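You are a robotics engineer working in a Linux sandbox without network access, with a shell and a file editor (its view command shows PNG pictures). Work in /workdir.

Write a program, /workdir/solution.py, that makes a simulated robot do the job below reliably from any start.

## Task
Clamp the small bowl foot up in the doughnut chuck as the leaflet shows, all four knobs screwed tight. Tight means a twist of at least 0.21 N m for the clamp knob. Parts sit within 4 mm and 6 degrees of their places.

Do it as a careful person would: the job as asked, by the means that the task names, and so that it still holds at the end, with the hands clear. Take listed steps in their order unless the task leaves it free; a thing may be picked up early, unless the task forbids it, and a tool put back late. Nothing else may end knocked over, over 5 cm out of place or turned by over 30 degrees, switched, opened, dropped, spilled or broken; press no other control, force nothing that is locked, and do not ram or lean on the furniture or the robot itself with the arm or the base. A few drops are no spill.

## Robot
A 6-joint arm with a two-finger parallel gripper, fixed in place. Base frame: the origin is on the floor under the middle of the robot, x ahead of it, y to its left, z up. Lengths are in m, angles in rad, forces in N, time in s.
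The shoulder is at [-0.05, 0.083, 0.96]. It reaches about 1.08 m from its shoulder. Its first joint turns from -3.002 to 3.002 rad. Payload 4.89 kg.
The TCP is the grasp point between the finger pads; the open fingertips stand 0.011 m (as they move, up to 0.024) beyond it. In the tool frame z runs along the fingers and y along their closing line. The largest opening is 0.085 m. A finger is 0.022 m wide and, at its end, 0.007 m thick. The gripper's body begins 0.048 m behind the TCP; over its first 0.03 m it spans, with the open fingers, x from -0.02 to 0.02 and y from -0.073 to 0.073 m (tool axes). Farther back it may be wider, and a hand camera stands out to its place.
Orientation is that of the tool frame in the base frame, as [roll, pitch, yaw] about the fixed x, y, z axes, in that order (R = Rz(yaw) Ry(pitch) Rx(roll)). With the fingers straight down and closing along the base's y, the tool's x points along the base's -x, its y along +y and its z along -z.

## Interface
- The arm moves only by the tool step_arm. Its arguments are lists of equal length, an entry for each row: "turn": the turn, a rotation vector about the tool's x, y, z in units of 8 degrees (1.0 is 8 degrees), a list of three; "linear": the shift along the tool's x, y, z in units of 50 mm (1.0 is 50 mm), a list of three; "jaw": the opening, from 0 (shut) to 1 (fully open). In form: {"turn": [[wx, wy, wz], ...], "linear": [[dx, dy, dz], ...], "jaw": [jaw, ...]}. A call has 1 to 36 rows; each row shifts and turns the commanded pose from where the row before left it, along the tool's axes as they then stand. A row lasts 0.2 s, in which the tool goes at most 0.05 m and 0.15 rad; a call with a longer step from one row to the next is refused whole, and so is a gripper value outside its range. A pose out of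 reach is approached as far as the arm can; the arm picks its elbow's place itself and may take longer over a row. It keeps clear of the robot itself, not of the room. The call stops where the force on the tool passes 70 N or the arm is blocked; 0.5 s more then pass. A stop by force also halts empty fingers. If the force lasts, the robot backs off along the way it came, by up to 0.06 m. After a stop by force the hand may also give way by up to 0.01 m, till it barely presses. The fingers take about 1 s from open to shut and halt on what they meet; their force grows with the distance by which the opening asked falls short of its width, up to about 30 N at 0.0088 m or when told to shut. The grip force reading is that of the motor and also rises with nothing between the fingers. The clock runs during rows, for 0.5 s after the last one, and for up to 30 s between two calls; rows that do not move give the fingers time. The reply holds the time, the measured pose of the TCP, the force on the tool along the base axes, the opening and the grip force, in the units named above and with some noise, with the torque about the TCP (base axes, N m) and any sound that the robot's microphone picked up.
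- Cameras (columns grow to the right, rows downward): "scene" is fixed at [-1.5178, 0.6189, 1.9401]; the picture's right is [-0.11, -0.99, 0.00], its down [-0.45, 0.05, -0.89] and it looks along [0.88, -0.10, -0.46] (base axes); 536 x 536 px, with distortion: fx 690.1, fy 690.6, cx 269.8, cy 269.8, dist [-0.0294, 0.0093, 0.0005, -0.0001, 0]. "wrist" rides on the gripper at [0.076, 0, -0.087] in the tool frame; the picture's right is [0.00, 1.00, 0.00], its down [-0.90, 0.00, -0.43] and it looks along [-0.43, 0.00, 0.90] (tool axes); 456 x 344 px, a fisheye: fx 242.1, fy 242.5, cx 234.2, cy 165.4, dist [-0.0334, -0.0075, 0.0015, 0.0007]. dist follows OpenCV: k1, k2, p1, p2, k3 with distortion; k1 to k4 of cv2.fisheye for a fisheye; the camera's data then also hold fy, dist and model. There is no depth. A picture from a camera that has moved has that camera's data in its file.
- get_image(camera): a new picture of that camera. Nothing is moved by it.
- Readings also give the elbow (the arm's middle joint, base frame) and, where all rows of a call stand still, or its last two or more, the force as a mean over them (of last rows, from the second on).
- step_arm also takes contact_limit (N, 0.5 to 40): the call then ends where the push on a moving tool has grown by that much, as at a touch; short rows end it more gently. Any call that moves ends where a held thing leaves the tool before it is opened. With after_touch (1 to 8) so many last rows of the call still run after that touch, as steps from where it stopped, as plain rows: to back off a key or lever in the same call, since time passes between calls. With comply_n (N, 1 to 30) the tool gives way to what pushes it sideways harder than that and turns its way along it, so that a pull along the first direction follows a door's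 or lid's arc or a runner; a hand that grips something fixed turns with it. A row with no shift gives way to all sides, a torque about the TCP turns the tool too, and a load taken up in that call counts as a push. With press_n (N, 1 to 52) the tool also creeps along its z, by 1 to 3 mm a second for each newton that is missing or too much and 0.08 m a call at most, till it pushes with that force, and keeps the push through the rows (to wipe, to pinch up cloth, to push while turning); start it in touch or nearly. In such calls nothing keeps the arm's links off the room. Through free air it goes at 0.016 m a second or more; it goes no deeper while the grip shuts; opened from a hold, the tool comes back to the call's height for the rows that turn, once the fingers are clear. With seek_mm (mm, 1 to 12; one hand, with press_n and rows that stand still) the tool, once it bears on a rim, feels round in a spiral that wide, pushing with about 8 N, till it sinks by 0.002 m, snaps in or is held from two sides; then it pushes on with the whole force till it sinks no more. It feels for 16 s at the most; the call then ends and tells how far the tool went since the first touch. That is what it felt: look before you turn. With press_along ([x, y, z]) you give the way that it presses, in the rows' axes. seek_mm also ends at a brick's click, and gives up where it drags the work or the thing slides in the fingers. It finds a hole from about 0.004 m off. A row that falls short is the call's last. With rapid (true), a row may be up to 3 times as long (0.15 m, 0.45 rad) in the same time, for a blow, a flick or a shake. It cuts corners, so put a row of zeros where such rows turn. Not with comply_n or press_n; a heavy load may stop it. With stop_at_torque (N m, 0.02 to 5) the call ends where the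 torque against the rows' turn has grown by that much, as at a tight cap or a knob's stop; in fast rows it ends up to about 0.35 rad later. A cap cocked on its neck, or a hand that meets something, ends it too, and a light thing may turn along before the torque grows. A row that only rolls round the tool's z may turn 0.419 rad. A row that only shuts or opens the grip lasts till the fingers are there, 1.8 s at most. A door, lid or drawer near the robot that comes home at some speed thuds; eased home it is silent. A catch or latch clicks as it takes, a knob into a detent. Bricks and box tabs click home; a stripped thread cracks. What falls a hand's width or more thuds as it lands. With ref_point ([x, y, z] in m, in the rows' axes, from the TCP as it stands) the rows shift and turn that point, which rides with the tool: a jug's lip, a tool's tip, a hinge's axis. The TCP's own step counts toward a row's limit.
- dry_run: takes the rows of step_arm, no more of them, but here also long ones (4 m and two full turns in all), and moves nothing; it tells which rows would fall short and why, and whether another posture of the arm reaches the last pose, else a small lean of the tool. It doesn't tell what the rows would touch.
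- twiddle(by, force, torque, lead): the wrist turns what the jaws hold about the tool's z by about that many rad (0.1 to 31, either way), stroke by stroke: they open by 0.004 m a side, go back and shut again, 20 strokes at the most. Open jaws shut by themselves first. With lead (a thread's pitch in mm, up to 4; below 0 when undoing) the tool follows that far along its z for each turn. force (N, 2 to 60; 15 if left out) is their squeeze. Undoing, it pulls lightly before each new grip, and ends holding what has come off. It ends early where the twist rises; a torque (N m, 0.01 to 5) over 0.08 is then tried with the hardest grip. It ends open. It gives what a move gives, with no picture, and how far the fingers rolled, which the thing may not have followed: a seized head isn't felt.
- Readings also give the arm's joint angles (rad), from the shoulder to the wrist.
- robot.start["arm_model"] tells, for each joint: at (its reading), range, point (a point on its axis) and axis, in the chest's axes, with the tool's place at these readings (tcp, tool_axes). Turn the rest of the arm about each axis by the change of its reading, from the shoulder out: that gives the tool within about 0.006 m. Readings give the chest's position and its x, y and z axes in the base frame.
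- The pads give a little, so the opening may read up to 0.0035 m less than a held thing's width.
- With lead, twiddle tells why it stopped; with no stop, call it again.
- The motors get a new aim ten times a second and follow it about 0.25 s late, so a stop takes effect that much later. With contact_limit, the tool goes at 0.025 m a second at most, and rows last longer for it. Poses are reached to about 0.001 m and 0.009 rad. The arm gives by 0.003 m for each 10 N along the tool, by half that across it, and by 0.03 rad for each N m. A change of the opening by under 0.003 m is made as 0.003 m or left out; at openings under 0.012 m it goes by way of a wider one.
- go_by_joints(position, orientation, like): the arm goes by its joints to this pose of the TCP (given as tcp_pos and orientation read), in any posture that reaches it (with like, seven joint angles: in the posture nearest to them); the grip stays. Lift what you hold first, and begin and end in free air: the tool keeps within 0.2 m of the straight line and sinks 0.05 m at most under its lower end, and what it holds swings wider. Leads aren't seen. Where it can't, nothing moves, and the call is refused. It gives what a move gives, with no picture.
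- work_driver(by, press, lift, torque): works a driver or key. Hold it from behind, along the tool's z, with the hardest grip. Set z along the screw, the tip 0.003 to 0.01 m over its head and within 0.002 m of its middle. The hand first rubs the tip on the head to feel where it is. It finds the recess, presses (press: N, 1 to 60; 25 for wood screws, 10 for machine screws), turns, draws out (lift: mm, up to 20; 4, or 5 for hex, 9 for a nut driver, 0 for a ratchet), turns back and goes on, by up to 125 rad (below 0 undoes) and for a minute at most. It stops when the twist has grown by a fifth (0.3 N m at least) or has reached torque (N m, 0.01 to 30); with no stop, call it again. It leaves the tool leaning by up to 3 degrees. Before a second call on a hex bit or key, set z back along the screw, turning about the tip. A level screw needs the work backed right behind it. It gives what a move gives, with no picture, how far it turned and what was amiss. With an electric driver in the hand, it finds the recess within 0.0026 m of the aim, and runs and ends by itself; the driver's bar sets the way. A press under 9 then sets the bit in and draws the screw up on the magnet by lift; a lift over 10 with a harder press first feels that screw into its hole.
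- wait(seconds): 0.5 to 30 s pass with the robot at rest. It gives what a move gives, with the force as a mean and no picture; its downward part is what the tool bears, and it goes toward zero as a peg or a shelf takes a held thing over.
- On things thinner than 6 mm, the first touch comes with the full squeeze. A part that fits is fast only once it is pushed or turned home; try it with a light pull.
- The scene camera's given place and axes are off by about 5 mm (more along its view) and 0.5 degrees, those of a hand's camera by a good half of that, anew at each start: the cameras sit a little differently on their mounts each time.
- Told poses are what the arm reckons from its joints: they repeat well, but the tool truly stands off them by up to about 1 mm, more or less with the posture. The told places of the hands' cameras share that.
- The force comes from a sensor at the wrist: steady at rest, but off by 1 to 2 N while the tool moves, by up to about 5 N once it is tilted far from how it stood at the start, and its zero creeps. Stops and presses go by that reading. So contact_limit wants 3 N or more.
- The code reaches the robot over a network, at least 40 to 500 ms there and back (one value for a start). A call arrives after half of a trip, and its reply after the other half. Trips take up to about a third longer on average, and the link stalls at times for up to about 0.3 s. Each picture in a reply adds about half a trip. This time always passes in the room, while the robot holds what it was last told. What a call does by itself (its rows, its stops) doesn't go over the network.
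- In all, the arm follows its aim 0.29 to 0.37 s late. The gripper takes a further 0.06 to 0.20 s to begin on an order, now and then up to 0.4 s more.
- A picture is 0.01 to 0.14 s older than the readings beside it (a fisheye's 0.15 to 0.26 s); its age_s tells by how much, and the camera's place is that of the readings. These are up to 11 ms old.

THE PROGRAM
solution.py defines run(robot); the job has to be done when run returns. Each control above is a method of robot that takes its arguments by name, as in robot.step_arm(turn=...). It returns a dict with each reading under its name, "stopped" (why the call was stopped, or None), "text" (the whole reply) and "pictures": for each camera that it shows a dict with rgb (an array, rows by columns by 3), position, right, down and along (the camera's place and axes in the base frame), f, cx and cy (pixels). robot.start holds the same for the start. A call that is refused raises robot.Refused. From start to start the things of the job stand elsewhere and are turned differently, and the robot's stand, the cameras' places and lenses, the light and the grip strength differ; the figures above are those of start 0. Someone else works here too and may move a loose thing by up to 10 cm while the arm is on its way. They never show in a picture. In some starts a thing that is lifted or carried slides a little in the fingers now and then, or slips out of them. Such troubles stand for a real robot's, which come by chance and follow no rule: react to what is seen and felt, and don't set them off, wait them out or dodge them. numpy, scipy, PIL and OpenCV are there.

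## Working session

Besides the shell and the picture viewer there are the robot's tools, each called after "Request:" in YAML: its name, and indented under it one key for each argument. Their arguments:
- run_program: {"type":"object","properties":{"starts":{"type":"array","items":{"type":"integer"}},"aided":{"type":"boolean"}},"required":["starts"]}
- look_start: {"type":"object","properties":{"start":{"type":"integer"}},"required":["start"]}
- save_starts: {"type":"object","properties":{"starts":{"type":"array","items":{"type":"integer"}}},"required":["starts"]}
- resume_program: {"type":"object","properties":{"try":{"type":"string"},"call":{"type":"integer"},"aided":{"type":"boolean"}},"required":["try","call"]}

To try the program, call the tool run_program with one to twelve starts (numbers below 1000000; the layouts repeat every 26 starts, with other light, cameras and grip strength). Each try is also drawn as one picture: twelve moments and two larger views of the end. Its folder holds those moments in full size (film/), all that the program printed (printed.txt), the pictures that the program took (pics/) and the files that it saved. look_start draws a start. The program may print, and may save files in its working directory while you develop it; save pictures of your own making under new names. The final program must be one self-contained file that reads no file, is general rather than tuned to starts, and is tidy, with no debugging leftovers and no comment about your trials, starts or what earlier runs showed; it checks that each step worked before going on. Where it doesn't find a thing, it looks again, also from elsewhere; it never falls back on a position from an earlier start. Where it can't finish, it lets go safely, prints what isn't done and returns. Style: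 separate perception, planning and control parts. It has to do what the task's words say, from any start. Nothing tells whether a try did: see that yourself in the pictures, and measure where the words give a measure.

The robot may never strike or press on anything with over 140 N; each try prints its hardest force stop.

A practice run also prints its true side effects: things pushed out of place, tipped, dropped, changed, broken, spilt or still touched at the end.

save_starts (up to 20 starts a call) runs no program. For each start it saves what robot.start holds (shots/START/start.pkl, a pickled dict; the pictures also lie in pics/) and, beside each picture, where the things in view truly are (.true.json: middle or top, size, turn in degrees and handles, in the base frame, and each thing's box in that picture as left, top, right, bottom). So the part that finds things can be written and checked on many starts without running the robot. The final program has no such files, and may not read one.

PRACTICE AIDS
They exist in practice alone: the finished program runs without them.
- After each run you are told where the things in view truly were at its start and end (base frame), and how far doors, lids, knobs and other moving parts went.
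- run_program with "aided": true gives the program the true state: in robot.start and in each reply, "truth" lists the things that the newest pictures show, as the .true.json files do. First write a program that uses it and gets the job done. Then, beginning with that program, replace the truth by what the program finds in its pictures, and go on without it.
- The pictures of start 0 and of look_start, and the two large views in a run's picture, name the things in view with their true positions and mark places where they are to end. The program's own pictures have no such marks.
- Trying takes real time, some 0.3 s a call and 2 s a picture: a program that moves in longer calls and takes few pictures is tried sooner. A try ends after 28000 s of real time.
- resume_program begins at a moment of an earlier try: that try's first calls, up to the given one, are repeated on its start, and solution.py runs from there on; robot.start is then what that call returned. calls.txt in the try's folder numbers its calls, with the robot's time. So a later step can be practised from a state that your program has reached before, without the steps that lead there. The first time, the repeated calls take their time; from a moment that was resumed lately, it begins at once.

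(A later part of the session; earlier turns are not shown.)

Request:
run_program:
  starts: [15624,15625,18200,18203,18206,18209,18210,18213,18216,18218,18220,18222]

```text
start 15624: the program ran to its end; ended at 1480 s after 304 calls; force stops 0; side effects: none; picture: runs/070_start15624/film.png
truly, at the start (base frame, m): centring block middle [0.763, 0.356, 0.76], turned -111.0 degrees; rim pad middle [0.373, 0.755, 0.744], turned -70.0 degrees; small tenoned bowl middle [0.67, 0.212, 0.77], turned -156.0 degrees; cork collar middle [0.2, 0.69, 0.744], turned -8.0 degrees; clamp ring middle [0.514, 0.546, 0.746], turned 52.0 degrees; stop sleeve middle [0.768, 0.115, 0.771], turned -82.0 degrees; stop sleeve middle [0.563, 0.278, 0.771], turned -122.0 degrees; stop sleeve middle [0.817, 0.135, 0.771], turned -78.0 degrees; stop sleeve middle [0.917, 0.223, 0.771], turned 177.0 degrees; clamp knob middle [0.481, 0.384, 0.749], turned -133.0 degrees; clamp knob middle [0.267, 0.518, 0.749], turned 55.0 degrees; clamp knob middle [0.32, 0.603, 0.749], turned 112.0 degrees; clamp knob middle [0.375, 0.458, 0.749], turned 103.0 degrees; doughnut chuck leaflet middle [0.739, 0.59, 0.887], turned -45.0 degrees
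truly, at the end (base frame, m): rim pad middle [0.621, 0.412, 0.8], turned -71.0 degrees; small tenoned bowl middle [0.621, 0.411, 0.834], turned -156.0 degrees; cork collar middle [0.622, 0.411, 0.854], turned -8.0 degrees; clamp ring middle [0.621, 0.412, 0.864], turned 45.0 degrees; stop sleeve middle [0.622, 0.333, 0.827], turned -52.0 degrees; stop sleeve middle [0.621, 0.49, 0.827], turned -92.0 degrees; stop sleeve middle [0.543, 0.412, 0.827], turned -48.0 degrees; clamp knob middle [0.621, 0.333, 0.88], turned -156.0 degrees; clamp knob middle [0.542, 0.412, 0.88], turned -26.0 degrees; clamp knob middle [0.621, 0.491, 0.88], turned 49.0 degrees; clamp knob middle [0.7, 0.412, 0.88], turned 63.0 degrees; doughnut chuck leaflet middle [0.739, 0.59, 0.887], turned -45.0 degrees
Done: the bowl is clamped and all four knobs are tight.

start 15625: the program ran to its end; ended at 1472 s after 303 calls; force stops 0; side effects: none; picture: runs/070_start15625/film.png
truly, at the start (base frame, m): centring block middle [1.012, 0.389, 0.76], turned -125.0 degrees; rim pad middle [0.564, 0.813, 0.744], turned -117.0 degrees; small tenoned bowl middle [0.765, 0.292, 0.77], turned -64.0 degrees; cork collar middle [0.378, 0.747, 0.744], turned 140.0 degrees; clamp ring middle [0.626, 0.569, 0.746], turned -50.0 degrees; stop sleeve middle [0.886, 0.123, 0.771], turned 18.0 degrees; stop sleeve middle [0.895, 0.208, 0.771], turned -110.0 degrees; stop sleeve middle [0.63, 0.325, 0.771], turned -36.0 degrees; stop sleeve middle [0.903, 0.263, 0.771], turned 26.0 degrees; clamp knob middle [0.506, 0.692, 0.749], turned -62.0 degrees; clamp knob middle [0.521, 0.485, 0.749], turned -33.0 degrees; clamp knob middle [0.572, 0.42, 0.749], turned -8.0 degrees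; clamp knob middle [0.43, 0.628, 0.749], turned -75.0 degrees
truly, at the end (base frame, m): rim pad middle [0.727, 0.447, 0.8], turned -57.0 degrees; small tenoned bowl middle [0.727, 0.447, 0.834], turned -64.0 degrees; cork collar middle [0.726, 0.448, 0.854], turned 140.0 degrees; clamp ring middle [0.727, 0.448, 0.864], turned -45.0 degrees; stop sleeve middle [0.647, 0.447, 0.827], turned -80.0 degrees; stop sleeve middle [0.727, 0.526, 0.827], turned -6.0 degrees; stop sleeve middle [0.727, 0.368, 0.827], turned 47.0 degrees; clamp knob middle [0.648, 0.447, 0.88], turned -152.0 degrees; clamp knob middle [0.727, 0.368, 0.88], turned -109.0 degrees; clamp knob middle [0.727, 0.526, 0.88], turned -33.0 degrees; clamp knob middle [0.806, 0.447, 0.88], turned -153.0 degrees; doughnut chuck leaflet middle [0.835, 0.625, 0.887], turned -45.0 degrees
Trying again: the part left the fingers.
Done: the bowl is clamped and all four knobs are tight.

start 18200: the program ran to its end; ended at 1554 s after 315 calls; force stops 0; side effects: none; picture: runs/070_start18200/film.png
truly, at the start (base frame, m): centring block middle [0.856, 0.337, 0.76], turned -49.0 degrees; rim pad middle [0.454, 0.782, 0.744], turned 20.0 degrees; small tenoned bowl middle [0.728, 0.266, 0.77], turned -58.0 degrees; cork collar middle [0.357, 0.61, 0.744], turned -126.0 degrees; clamp ring middle [0.569, 0.571, 0.746], turned 41.0 degrees; stop sleeve middle [0.919, 0.242, 0.771], turned -139.0 degrees; stop sleeve middle [0.757, 0.149, 0.771], turned -5.0 degrees; stop sleeve middle [1.031, 0.311, 0.771], turned -166.0 degrees; stop sleeve middle [0.839, 0.164, 0.771], turned -42.0 degrees; clamp knob middle [0.603, 0.301, 0.749], turned -152.0 degrees; clamp knob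 middle [0.578, 0.387, 0.749], turned 165.0 degrees; clamp knob middle [0.461, 0.482, 0.749], turned 101.0 degrees; clamp knob middle [0.397, 0.513, 0.749], turned -158.0 degrees
truly, at the end (base frame, m): rim pad middle [0.691, 0.412, 0.8], turned 20.0 degrees; small tenoned bowl middle [0.693, 0.412, 0.834], turned -73.0 degrees; cork collar middle [0.692, 0.413, 0.854], turned -126.0 degrees; clamp ring middle [0.692, 0.412, 0.864], turned 45.0 degrees; stop sleeve middle [0.613, 0.412, 0.827], turned -139.0 degrees; stop sleeve middle [0.692, 0.332, 0.827], turned 26.0 degrees; stop sleeve middle [0.692, 0.49, 0.827], turned -27.0 degrees; clamp knob middle [0.771, 0.412, 0.88], turned 125.0 degrees; clamp knob middle [0.692, 0.333, 0.88], turned 113.0 degrees; clamp knob middle [0.613, 0.412, 0.88], turned 20.0 degrees; clamp knob middle [0.692, 0.491, 0.88], turned 120.0 degrees; doughnut chuck leaflet middle [0.799, 0.59, 0.887], turned -45.0 degrees
Done: the bowl is clamped and all four knobs are tight.

start 18203: the program ran to its end; ended at 1456 s after 305 calls; force stops 0; side effects: none; picture: runs/070_start18203/film.png
truly, at the start (base frame, m): centring block middle [0.727, 0.332, 0.76], turned -48.0 degrees; rim pad middle [0.343, 0.801, 0.744], turned -88.0 degrees; small tenoned bowl middle [0.659, 0.195, 0.77], turned -44.0 degrees; cork collar middle [0.131, 0.639, 0.744], turned 146.0 degrees; clamp ring middle [0.424, 0.554, 0.746], turned -56.0 degrees; stop sleeve middle [0.847, 0.236, 0.771], turned -14.0 degrees; stop sleeve middle [0.741, 0.092, 0.771], turned -82.0 degrees; stop sleeve middle [0.601, 0.294, 0.771], turned -96.0 degrees; stop sleeve middle [0.647, 0.466, 0.771], turned -58.0 degrees; clamp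 knob middle [0.507, 0.261, 0.749], turned 65.0 degrees; clamp knob middle [0.28, 0.616, 0.749], turned 132.0 degrees; clamp knob middle [0.165, 0.778, 0.749], turned 175.0 degrees; clamp knob middle [0.24, 0.665, 0.749], turned -48.0 degrees; doughnut chuck leaflet middle [0.658, 0.59, 0.887], turned -45.0 degrees
truly, at the end (base frame, m): rim pad middle [0.55, 0.412, 0.8], turned -88.0 degrees; small tenoned bowl middle [0.551, 0.412, 0.834], turned -44.0 degrees; cork collar middle [0.551, 0.411, 0.854], turned 31.0 degrees; clamp ring middle [0.549, 0.412, 0.864], turned -45.0 degrees; stop sleeve middle [0.472, 0.412, 0.827], turned 16.0 degrees; stop sleeve middle [0.55, 0.333, 0.827], turned 23.0 degrees; stop sleeve middle [0.55, 0.491, 0.827], turned -111.0 degrees; clamp knob middle [0.629, 0.412, 0.88], turned 34.0 degrees; clamp knob middle [0.55, 0.491, 0.88], turned 49.0 degrees; clamp knob middle [0.471, 0.412, 0.88], turned 92.0 degrees; clamp knob middle [0.55, 0.333, 0.88], turned -128.0 degrees; doughnut chuck leaflet middle [0.658, 0.59, 0.887], turned -45.0 degrees
Trying again: the part left the fingers.
Done: the bowl is clamped and all four knobs are tight.

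start 18206: the program ran to its end; ended at 1452 s after 300 calls; force stops 0; side effects: none; picture: runs/070_start18206/film.png
truly, at the start (base frame, m): centring block middle [0.802, 0.089, 0.76], turned 135.0 degrees; rim pad middle [0.316, 0.746, 0.744], turned 159.0 degrees; small tenoned bowl middle [0.707, 0.205, 0.77], turned -100.0 degrees; cork collar middle [0.225, 0.596, 0.744], turned 46.0 degrees; clamp ring middle [0.486, 0.525, 0.746], turned -45.0 degrees; stop sleeve middle [0.852, 0.167, 0.771], turned -72.0 degrees; stop sleeve middle [0.519, 0.242, 0.771], turned -109.0 degrees; stop sleeve middle [0.838, 0.246, 0.771], turned -92.0 degrees; stop sleeve middle [0.929, 0.161, 0.771], turned 154.0 degrees; clamp knob middle [0.373, 0.374, 0.749], turned 113.0 degrees; clamp knob middle [0.473, 0.276, 0.749], turned 51.0 degrees; clamp knob middle [0.5, 0.338, 0.749], turned -127.0 degrees; clamp knob middle [0.346, 0.434, 0.749], turned 46.0 degrees; shaft guide middle [0.126, 0.716, 0.744], turned -45.0 degrees; mill spring middle [0.062, 0.737, 0.748], turned -45.0 degrees; ring burr middle [0.03, 0.79, 0.749], turned -45.0 degrees
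truly, at the end (base frame, m): rim pad middle [0.62, 0.341, 0.8], turned 159.0 degrees; small tenoned bowl middle [0.622, 0.341, 0.834], turned -100.0 degrees; cork collar middle [0.621, 0.341, 0.854], turned 45.0 degrees; clamp ring middle [0.621, 0.341, 0.864], turned -45.0 degrees; stop sleeve middle [0.622, 0.262, 0.827], turned -24.0 degrees; stop sleeve middle [0.622, 0.42, 0.827], turned -61.0 degrees; stop sleeve middle [0.542, 0.341, 0.827], turned -176.0 degrees; clamp knob middle [0.542, 0.341, 0.88], turned 69.0 degrees; clamp knob middle [0.621, 0.262, 0.88], turned 10.0 degrees; clamp knob middle [0.621, 0.42, 0.88], turned -135.0 degrees; clamp knob middle [0.7, 0.341, 0.88], turned -37.0 degrees; doughnut chuck leaflet middle [0.729, 0.519, 0.887], turned -45.0 degrees
Done: the bowl is clamped and all four knobs are tight.

start 18209: the program ran to its end; ended at 1516 s after 315 calls; force stops 0; side effects: none; picture: runs/070_start18209/film.png
truly, at the start (base frame, m): centring block middle [0.459, -0.881, 0.76], turned 168.0 degrees; rim pad middle [0.925, -0.335, 0.744], turned -41.0 degrees; small tenoned bowl middle [0.353, -0.634, 0.77], turned -143.0 degrees; cork collar middle [0.79, -0.161, 0.744], turned -27.0 degrees; clamp ring middle [0.663, -0.466, 0.746], turned -124.0 degrees; stop sleeve middle [0.31, -0.763, 0.771], turned 78.0 degrees; stop sleeve middle [0.202, -0.744, 0.771], turned 102.0 degrees; stop sleeve middle [0.352, -0.785, 0.771], turned -137.0 degrees; clamp knob middle [0.687, -0.213, 0.749], turned -11.0 degrees; clamp knob middle [0.644, -0.279, 0.749], turned -17.0 degrees; clamp knob middle [0.51, -0.347, 0.749], turned -129.0 degrees
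truly, at the end (base frame, m): rim pad middle [0.518, -0.586, 0.8], turned -25.0 degrees; small tenoned bowl middle [0.518, -0.586, 0.834], turned -143.0 degrees; cork collar middle [0.518, -0.585, 0.854], turned -25.0 degrees; clamp ring middle [0.518, -0.585, 0.864], turned -135.0 degrees; stop sleeve middle [0.518, -0.507, 0.827], turned 123.0 degrees; stop sleeve middle [0.597, -0.585, 0.827], turned -18.0 degrees; stop sleeve middle [0.438, -0.585, 0.827], turned 176.0 degrees; clamp knob middle [0.518, -0.664, 0.88], turned -64.0 degrees; clamp knob middle [0.439, -0.585, 0.88], turned -89.0 degrees; clamp knob middle [0.518, -0.506, 0.88], turned -80.0 degrees; clamp knob middle [0.597, -0.585, 0.88], turned 149.0 degrees; doughnut chuck leaflet middle [0.696, -0.693, 0.887], turned -135.0 degrees
Trying again: the part left the fingers.
Trying again: the part left the fingers.
Done: the bowl is clamped and all four knobs are tight.

start 18210: the program ran to its end; ended at 1470 s after 317 calls; force stops 0; side effects: none; picture: runs/070_start18210/film.png
truly, at the start (base frame, m): centring block middle [0.566, -0.676, 0.76], turned -132.0 degrees; rim pad middle [1.069, -0.253, 0.744], turned 145.0 degrees; small tenoned bowl middle [0.415, -0.617, 0.77], turned -113.0 degrees; cork collar middle [0.975, -0.106, 0.744], turned -161.0 degrees; clamp ring middle [0.838, -0.335, 0.746], turned -37.0 degrees; stop sleeve middle [0.52, -0.557, 0.771], turned 38.0 degrees; stop sleeve middle [0.64, -0.621, 0.771], turned -93.0 degrees; stop sleeve middle [0.523, -0.763, 0.771], turned -68.0 degrees; stop sleeve middle [0.448, -0.743, 0.771], turned -36.0 degrees; clamp knob middle [0.497, -0.468, 0.749], turned 122.0 degrees; clamp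 knob middle [0.728, -0.226, 0.749], turned -13.0 degrees; clamp knob middle [0.674, -0.372, 0.749], turned -132.0 degrees; clamp knob middle [0.886, -0.174, 0.749], turned -162.0 degrees
truly, at the end (base frame, m): rim pad middle [0.658, -0.515, 0.8], turned 162.0 degrees; small tenoned bowl middle [0.66, -0.515, 0.834], turned -113.0 degrees; cork collar middle [0.66, -0.515, 0.854], turned -160.0 degrees; clamp ring middle [0.659, -0.514, 0.864], turned -45.0 degrees; stop sleeve middle [0.579, -0.514, 0.827], turned 53.0 degrees; stop sleeve middle [0.66, -0.436, 0.827], turned -23.0 degrees; stop sleeve middle [0.738, -0.515, 0.827], turned -81.0 degrees; clamp knob middle [0.659, -0.594, 0.88], turned 41.0 degrees; clamp knob middle [0.58, -0.515, 0.88], turned -54.0 degrees; clamp knob middle [0.738, -0.515, 0.88], turned 161.0 degrees; clamp knob middle [0.659, -0.436, 0.88], turned 119.0 degrees; doughnut chuck leaflet middle [0.838, -0.623, 0.887], turned -134.0 degrees
Done: the bowl is clamped and all four knobs are tight.

start 18213: the program ran to its end; ended at 1427 s after 304 calls; force stops 0; side effects: none; picture: runs/070_start18213/film.png
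truly, at the start (base frame, m): centring block middle [0.87, 0.262, 0.76], turned 78.0 degrees; rim pad middle [0.345, 0.777, 0.744], turned 134.0 degrees; small tenoned bowl middle [0.711, 0.197, 0.77], turned -146.0 degrees; cork collar middle [0.21, 0.677, 0.744], turned 145.0 degrees; clamp ring middle [0.49, 0.539, 0.746], turned -47.0 degrees; stop sleeve middle [0.775, 0.337, 0.771], turned 30.0 degrees; stop sleeve middle [0.6, 0.257, 0.771], turned -45.0 degrees; stop sleeve middle [0.791, 0.08, 0.771], turned -74.0 degrees; stop sleeve middle [0.819, 0.393, 0.771], turned 124.0 degrees; clamp knob middle [0.479, 0.313, 0.749], turned 109.0 degrees; clamp knob middle [0.535, 0.284, 0.749], turned -99.0 degrees; clamp knob middle [0.339, 0.51, 0.749], turned -49.0 degrees; clamp knob middle [0.266, 0.557, 0.749], turned -78.0 degrees
truly, at the end (base frame, m): rim pad middle [0.621, 0.411, 0.8], turned 133.0 degrees; small tenoned bowl middle [0.621, 0.412, 0.834], turned -146.0 degrees; cork collar middle [0.621, 0.412, 0.854], turned 144.0 degrees; clamp ring middle [0.621, 0.412, 0.864], turned -45.0 degrees; stop sleeve middle [0.542, 0.411, 0.827], turned 1.0 degrees; stop sleeve middle [0.62, 0.332, 0.827], turned 31.0 degrees; stop sleeve middle [0.622, 0.491, 0.827], turned 154.0 degrees; clamp knob middle [0.7, 0.412, 0.88], turned 87.0 degrees; clamp knob middle [0.621, 0.333, 0.88], turned -149.0 degrees; clamp knob middle [0.621, 0.491, 0.88], turned -129.0 degrees; clamp knob middle [0.542, 0.412, 0.88], turned -157.0 degrees; doughnut chuck leaflet middle [0.68, 0.643, 0.887], turned -44.0 degrees
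Trying again: the fingers shut to 0 mm instead of 19 mm.
Done: the bowl is clamped and all four knobs are tight.

start 18216: the program ran to its end; ended at 1658 s after 323 calls; force stops 0; side effects: none; picture: runs/070_start18216/film.png
truly, at the start (base frame, m): centring block middle [0.931, 0.362, 0.76], turned -71.0 degrees; rim pad middle [0.294, 0.826, 0.744], turned 66.0 degrees; small tenoned bowl middle [0.606, 0.257, 0.77], turned -50.0 degrees; cork collar middle [0.16, 0.708, 0.744], turned -164.0 degrees; clamp ring middle [0.397, 0.625, 0.746], turned -30.0 degrees; stop sleeve middle [0.686, 0.177, 0.771], turned -39.0 degrees; stop sleeve middle [0.723, 0.111, 0.771], turned -94.0 degrees; stop sleeve middle [0.796, 0.386, 0.771], turned -81.0 degrees; stop sleeve middle [0.735, 0.185, 0.771], turned 170.0 degrees; clamp knob middle [0.706, 0.477, 0.749], turned -62.0 degrees; clamp knob middle [0.485, 0.495, 0.749], turned 150.0 degrees; clamp knob middle [0.461, 0.367, 0.749], turned -79.0 degrees; clamp knob middle [0.269, 0.519, 0.749], turned 126.0 degrees
truly, at the end (base frame, m): rim pad middle [0.585, 0.448, 0.8], turned 68.0 degrees; small tenoned bowl middle [0.586, 0.448, 0.834], turned -50.0 degrees; cork collar middle [0.585, 0.448, 0.854], turned -165.0 degrees; clamp ring middle [0.585, 0.448, 0.864], turned -45.0 degrees; stop sleeve middle [0.586, 0.367, 0.827], turned -54.0 degrees; stop sleeve middle [0.585, 0.527, 0.827], turned -40.0 degrees; stop sleeve middle [0.506, 0.448, 0.827], turned -160.0 degrees; clamp knob middle [0.585, 0.368, 0.88], turned -101.0 degrees; clamp knob middle [0.585, 0.526, 0.88], turned 154.0 degrees; clamp knob middle [0.664, 0.447, 0.88], turned -131.0 degrees; clamp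 knob middle [0.506, 0.447, 0.88], turned 49.0 degrees; doughnut chuck leaflet middle [0.704, 0.618, 0.887], turned -45.0 degrees
Trying again: the fingers shut to 0 mm instead of 32 mm.
Done: the bowl is clamped and all four knobs are tight.

start 18218: the program ran to its end; ended at 1399 s after 282 calls; force stops 0; side effects: none; picture: runs/070_start18218/film.png
truly, at the start (base frame, m): centring block middle [0.779, 0.291, 0.76], turned -135.0 degrees; rim pad middle [0.419, 0.771, 0.744], turned 35.0 degrees; small tenoned bowl middle [0.613, 0.217, 0.77], turned 47.0 degrees; cork collar middle [0.286, 0.682, 0.744], turned -89.0 degrees; clamp ring middle [0.549, 0.505, 0.746], turned -135.0 degrees; stop sleeve middle [0.898, 0.251, 0.771], turned 96.0 degrees; stop sleeve middle [0.844, 0.114, 0.771], turned 13.0 degrees; stop sleeve middle [0.915, 0.363, 0.771], turned 106.0 degrees; stop sleeve middle [0.857, 0.186, 0.771], turned 120.0 degrees; clamp knob middle [0.516, 0.337, 0.749], turned -166.0 degrees; clamp knob middle [0.412, 0.403, 0.749], turned 31.0 degrees; clamp knob middle [0.395, 0.597, 0.749], turned -148.0 degrees; clamp knob middle [0.337, 0.556, 0.749], turned -156.0 degrees; shaft guide middle [0.161, 0.751, 0.744], turned -45.0 degrees; mill spring middle [0.098, 0.772, 0.748], turned -45.0 degrees; brass spacer middle [0.168, 0.829, 0.744], turned -45.0 degrees
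truly, at the end (base frame, m): rim pad middle [0.656, 0.376, 0.8], turned 35.0 degrees; small tenoned bowl middle [0.657, 0.377, 0.834], turned 50.0 degrees; cork collar middle [0.656, 0.377, 0.854], turned -89.0 degrees; clamp ring middle [0.656, 0.377, 0.864], turned -135.0 degrees; stop sleeve middle [0.578, 0.377, 0.827], turned 28.0 degrees; stop sleeve middle [0.657, 0.298, 0.827], turned 150.0 degrees; clamp knob middle [0.656, 0.297, 0.88], turned -172.0 degrees; clamp knob middle [0.577, 0.376, 0.88], turned 7.0 degrees; clamp knob middle [0.656, 0.455, 0.88], turned -173.0 degrees; clamp knob middle [0.735, 0.376, 0.88], turned 116.0 degrees; doughnut chuck leaflet middle [0.764, 0.555, 0.887], turned -45.0 degrees
Done: the bowl is clamped and all four knobs are tight.

start 18220: the program ran to its end; ended at 1483 s after 301 calls; force stops 0; side effects: none; picture: runs/070_start18220/film.png
truly, at the start (base frame, m): centring block middle [0.318, -0.796, 0.76], turned -152.0 degrees; rim pad middle [0.769, -0.396, 0.744], turned 163.0 degrees; small tenoned bowl middle [0.221, -0.692, 0.77], turned 147.0 degrees; cork collar middle [0.68, -0.242, 0.744], turned -137.0 degrees; clamp ring middle [0.56, -0.522, 0.746], turned -135.0 degrees; stop sleeve middle [0.081, -0.903, 0.771], turned 174.0 degrees; stop sleeve middle [0.095, -0.845, 0.771], turned -85.0 degrees; stop sleeve middle [0.159, -0.786, 0.771], turned 129.0 degrees; stop sleeve middle [0.223, -0.878, 0.771], turned 171.0 degrees; clamp knob middle [0.281, -0.582, 0.749], turned 16.0 degrees; clamp knob middle [0.393, -0.496, 0.749], turned -16.0 degrees; clamp knob middle [0.399, -0.396, 0.749], turned -155.0 degrees; clamp knob middle [0.602, -0.362, 0.749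], turned 156.0 degrees
truly, at the end (base frame, m): rim pad middle [0.377, -0.656, 0.8], turned 162.0 degrees; small tenoned bowl middle [0.376, -0.657, 0.834], turned 147.0 degrees; cork collar middle [0.376, -0.657, 0.854], turned -136.0 degrees; clamp ring middle [0.376, -0.656, 0.864], turned -135.0 degrees; stop sleeve middle [0.376, -0.578, 0.827], turned -55.0 degrees; stop sleeve middle [0.298, -0.657, 0.827], turned 159.0 degrees; stop sleeve middle [0.455, -0.657, 0.827], turned -159.0 degrees; clamp knob middle [0.455, -0.656, 0.88], turned -61.0 degrees; clamp knob middle [0.376, -0.577, 0.88], turned -97.0 degrees; clamp knob middle [0.297, -0.656, 0.88], turned 121.0 degrees; clamp knob middle [0.376, -0.735, 0.88], turned 93.0 degrees; doughnut chuck leaflet middle [0.555, -0.764, 0.887], turned -135.0 degrees
Done: the bowl is clamped and all four knobs are tight.

start 18222: the program ran to its end; ended at 1530 s after 303 calls; force stops 0; side effects: none; picture: runs/070_start18222/film.png
truly, at the start (base frame, m): centring block middle [0.717, 0.245, 0.76], turned -42.0 degrees; rim pad middle [0.303, 0.739, 0.744], turned -101.0 degrees; small tenoned bowl middle [0.536, 0.219, 0.77], turned 68.0 degrees; cork collar middle [0.155, 0.612, 0.744], turned -43.0 degrees; clamp ring middle [0.451, 0.56, 0.746], turned -45.0 degrees; stop sleeve middle [0.707, 0.096, 0.771], turned -37.0 degrees; stop sleeve middle [0.878, 0.327, 0.771], turned -124.0 degrees; stop sleeve middle [0.802, 0.301, 0.771], turned 51.0 degrees; stop sleeve middle [0.673, 0.149, 0.771], turned 78.0 degrees; clamp knob middle [0.455, 0.352, 0.749], turned 0.0 degrees; clamp knob middle [0.415, 0.399, 0.749], turned 17.0 degrees; clamp knob middle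 [0.353, 0.473, 0.749], turned 133.0 degrees; clamp knob middle [0.239, 0.539, 0.749], turned -60.0 degrees
truly, at the end (base frame, m): rim pad middle [0.585, 0.377, 0.8], turned -102.0 degrees; small tenoned bowl middle [0.586, 0.376, 0.834], turned 68.0 degrees; cork collar middle [0.585, 0.377, 0.854], turned -45.0 degrees; clamp ring middle [0.585, 0.376, 0.864], turned -45.0 degrees; stop sleeve middle [0.586, 0.297, 0.827], turned -94.0 degrees; stop sleeve middle [0.586, 0.454, 0.827], turned 81.0 degrees; stop sleeve middle [0.507, 0.376, 0.827], turned 18.0 degrees; clamp knob middle [0.664, 0.376, 0.88], turned -25.0 degrees; clamp knob middle [0.585, 0.455, 0.88], turned -65.0 degrees; clamp knob middle [0.506, 0.376, 0.88], turned 95.0 degrees; clamp knob middle [0.585, 0.297, 0.88], turned -124.0 degrees; doughnut chuck leaflet middle [0.685, 0.569, 0.887], turned -45.0 degrees
Trying again: the part left the fingers.
Done: the bowl is clamped and all four knobs are tight.
```

Request:
run_program:
  starts: [13011]
  aided: true

```text
start 13011: the program ran to its end; ended at 0 s after 1 calls; force stops 0; side effects: none; picture: runs/071_start13011/film.png
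truly, at the start (base frame, m): centring block middle [0.184, -0.75, 0.76], turned -137.0 degrees; rim pad middle [0.723, -0.255, 0.744], turned 9.0 degrees; small tenoned bowl middle [0.073, -0.576, 0.77], turned 4.0 degrees; cork collar middle [0.62, -0.11, 0.744], turned 155.0 degrees; clamp ring middle [0.44, -0.383, 0.746], turned -125.0 degrees; stop sleeve middle [0.156, -0.648, 0.771], turned 124.0 degrees; stop sleeve middle [0.151, -0.839, 0.771], turned 70.0 degrees; stop sleeve middle [0.111, -0.707, 0.771], turned -73.0 degrees; stop sleeve middle [-0.017, -0.652, 0.771], turned -46.0 degrees; clamp knob middle [0.195, -0.514, 0.749], turned 42.0 degrees; clamp knob middle [0.26, -0.344, 0.749], turned -100.0 degrees; clamp knob middle [0.649, -0.427, 0.749], turned -125.0 degrees; clamp knob middle [0.433, -0.173, 0.749], turned -103.0 degrees
truly, at the end (base frame, m): centring block middle [0.184, -0.75, 0.76], turned -137.0 degrees; rim pad middle [0.723, -0.255, 0.744], turned 9.0 degrees; small tenoned bowl middle [0.073, -0.576, 0.77], turned 4.0 degrees; cork collar middle [0.62, -0.11, 0.744], turned 155.0 degrees; clamp ring middle [0.44, -0.383, 0.746], turned -125.0 degrees; stop sleeve middle [0.156, -0.648, 0.771], turned 124.0 degrees; stop sleeve middle [0.151, -0.839, 0.771], turned 70.0 degrees; stop sleeve middle [0.111, -0.707, 0.771], turned -73.0 degrees; stop sleeve middle [-0.017, -0.652, 0.771], turned -46.0 degrees; clamp knob middle [0.195, -0.514, 0.749], turned 42.0 degrees; clamp knob middle [0.26, -0.344, 0.749], turned -100.0 degrees; clamp knob middle [0.649, -0.427, 0.749], turned -125.0 degrees; clamp knob middle [0.433, -0.173, 0.749], turned -103.0 degrees
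Stopped: a move was refused (it found no way there; nothing moved). Not done: centring block, rim pad, bowl, cork collar, stop sleeve, clamp ring, clamp knob.
```

```bash
cd /workdir; cat runs/062_*/printed.txt runs/063_*/printed.txt runs/070_*/printed.txt | sed 's/instead of.*//' | sort | uniq -c; ls -d runs/062_* runs/063_* runs/070_* | wc -l; md5sum solution.py runs/062_start15600/solution.py runs/070_start18222/solution.py
```

```text
     35 Done: the bowl is clamped and all four knobs are tight.
      1 Stopped: a clamp knob is nowhere to be seen. Not done: clamp knob.
     11 Trying again: the fingers shut to 0 mm 
      3 Trying again: the hand touched something on its way.
     20 Trying again: the part left the fingers.
36
d2018d167daa245da3f3f83932c43938  solution.py
d2018d167daa245da3f3f83932c43938  runs/062_start15600/solution.py
d2018d167daa245da3f3f83932c43938  runs/070_start18222/solution.py
```

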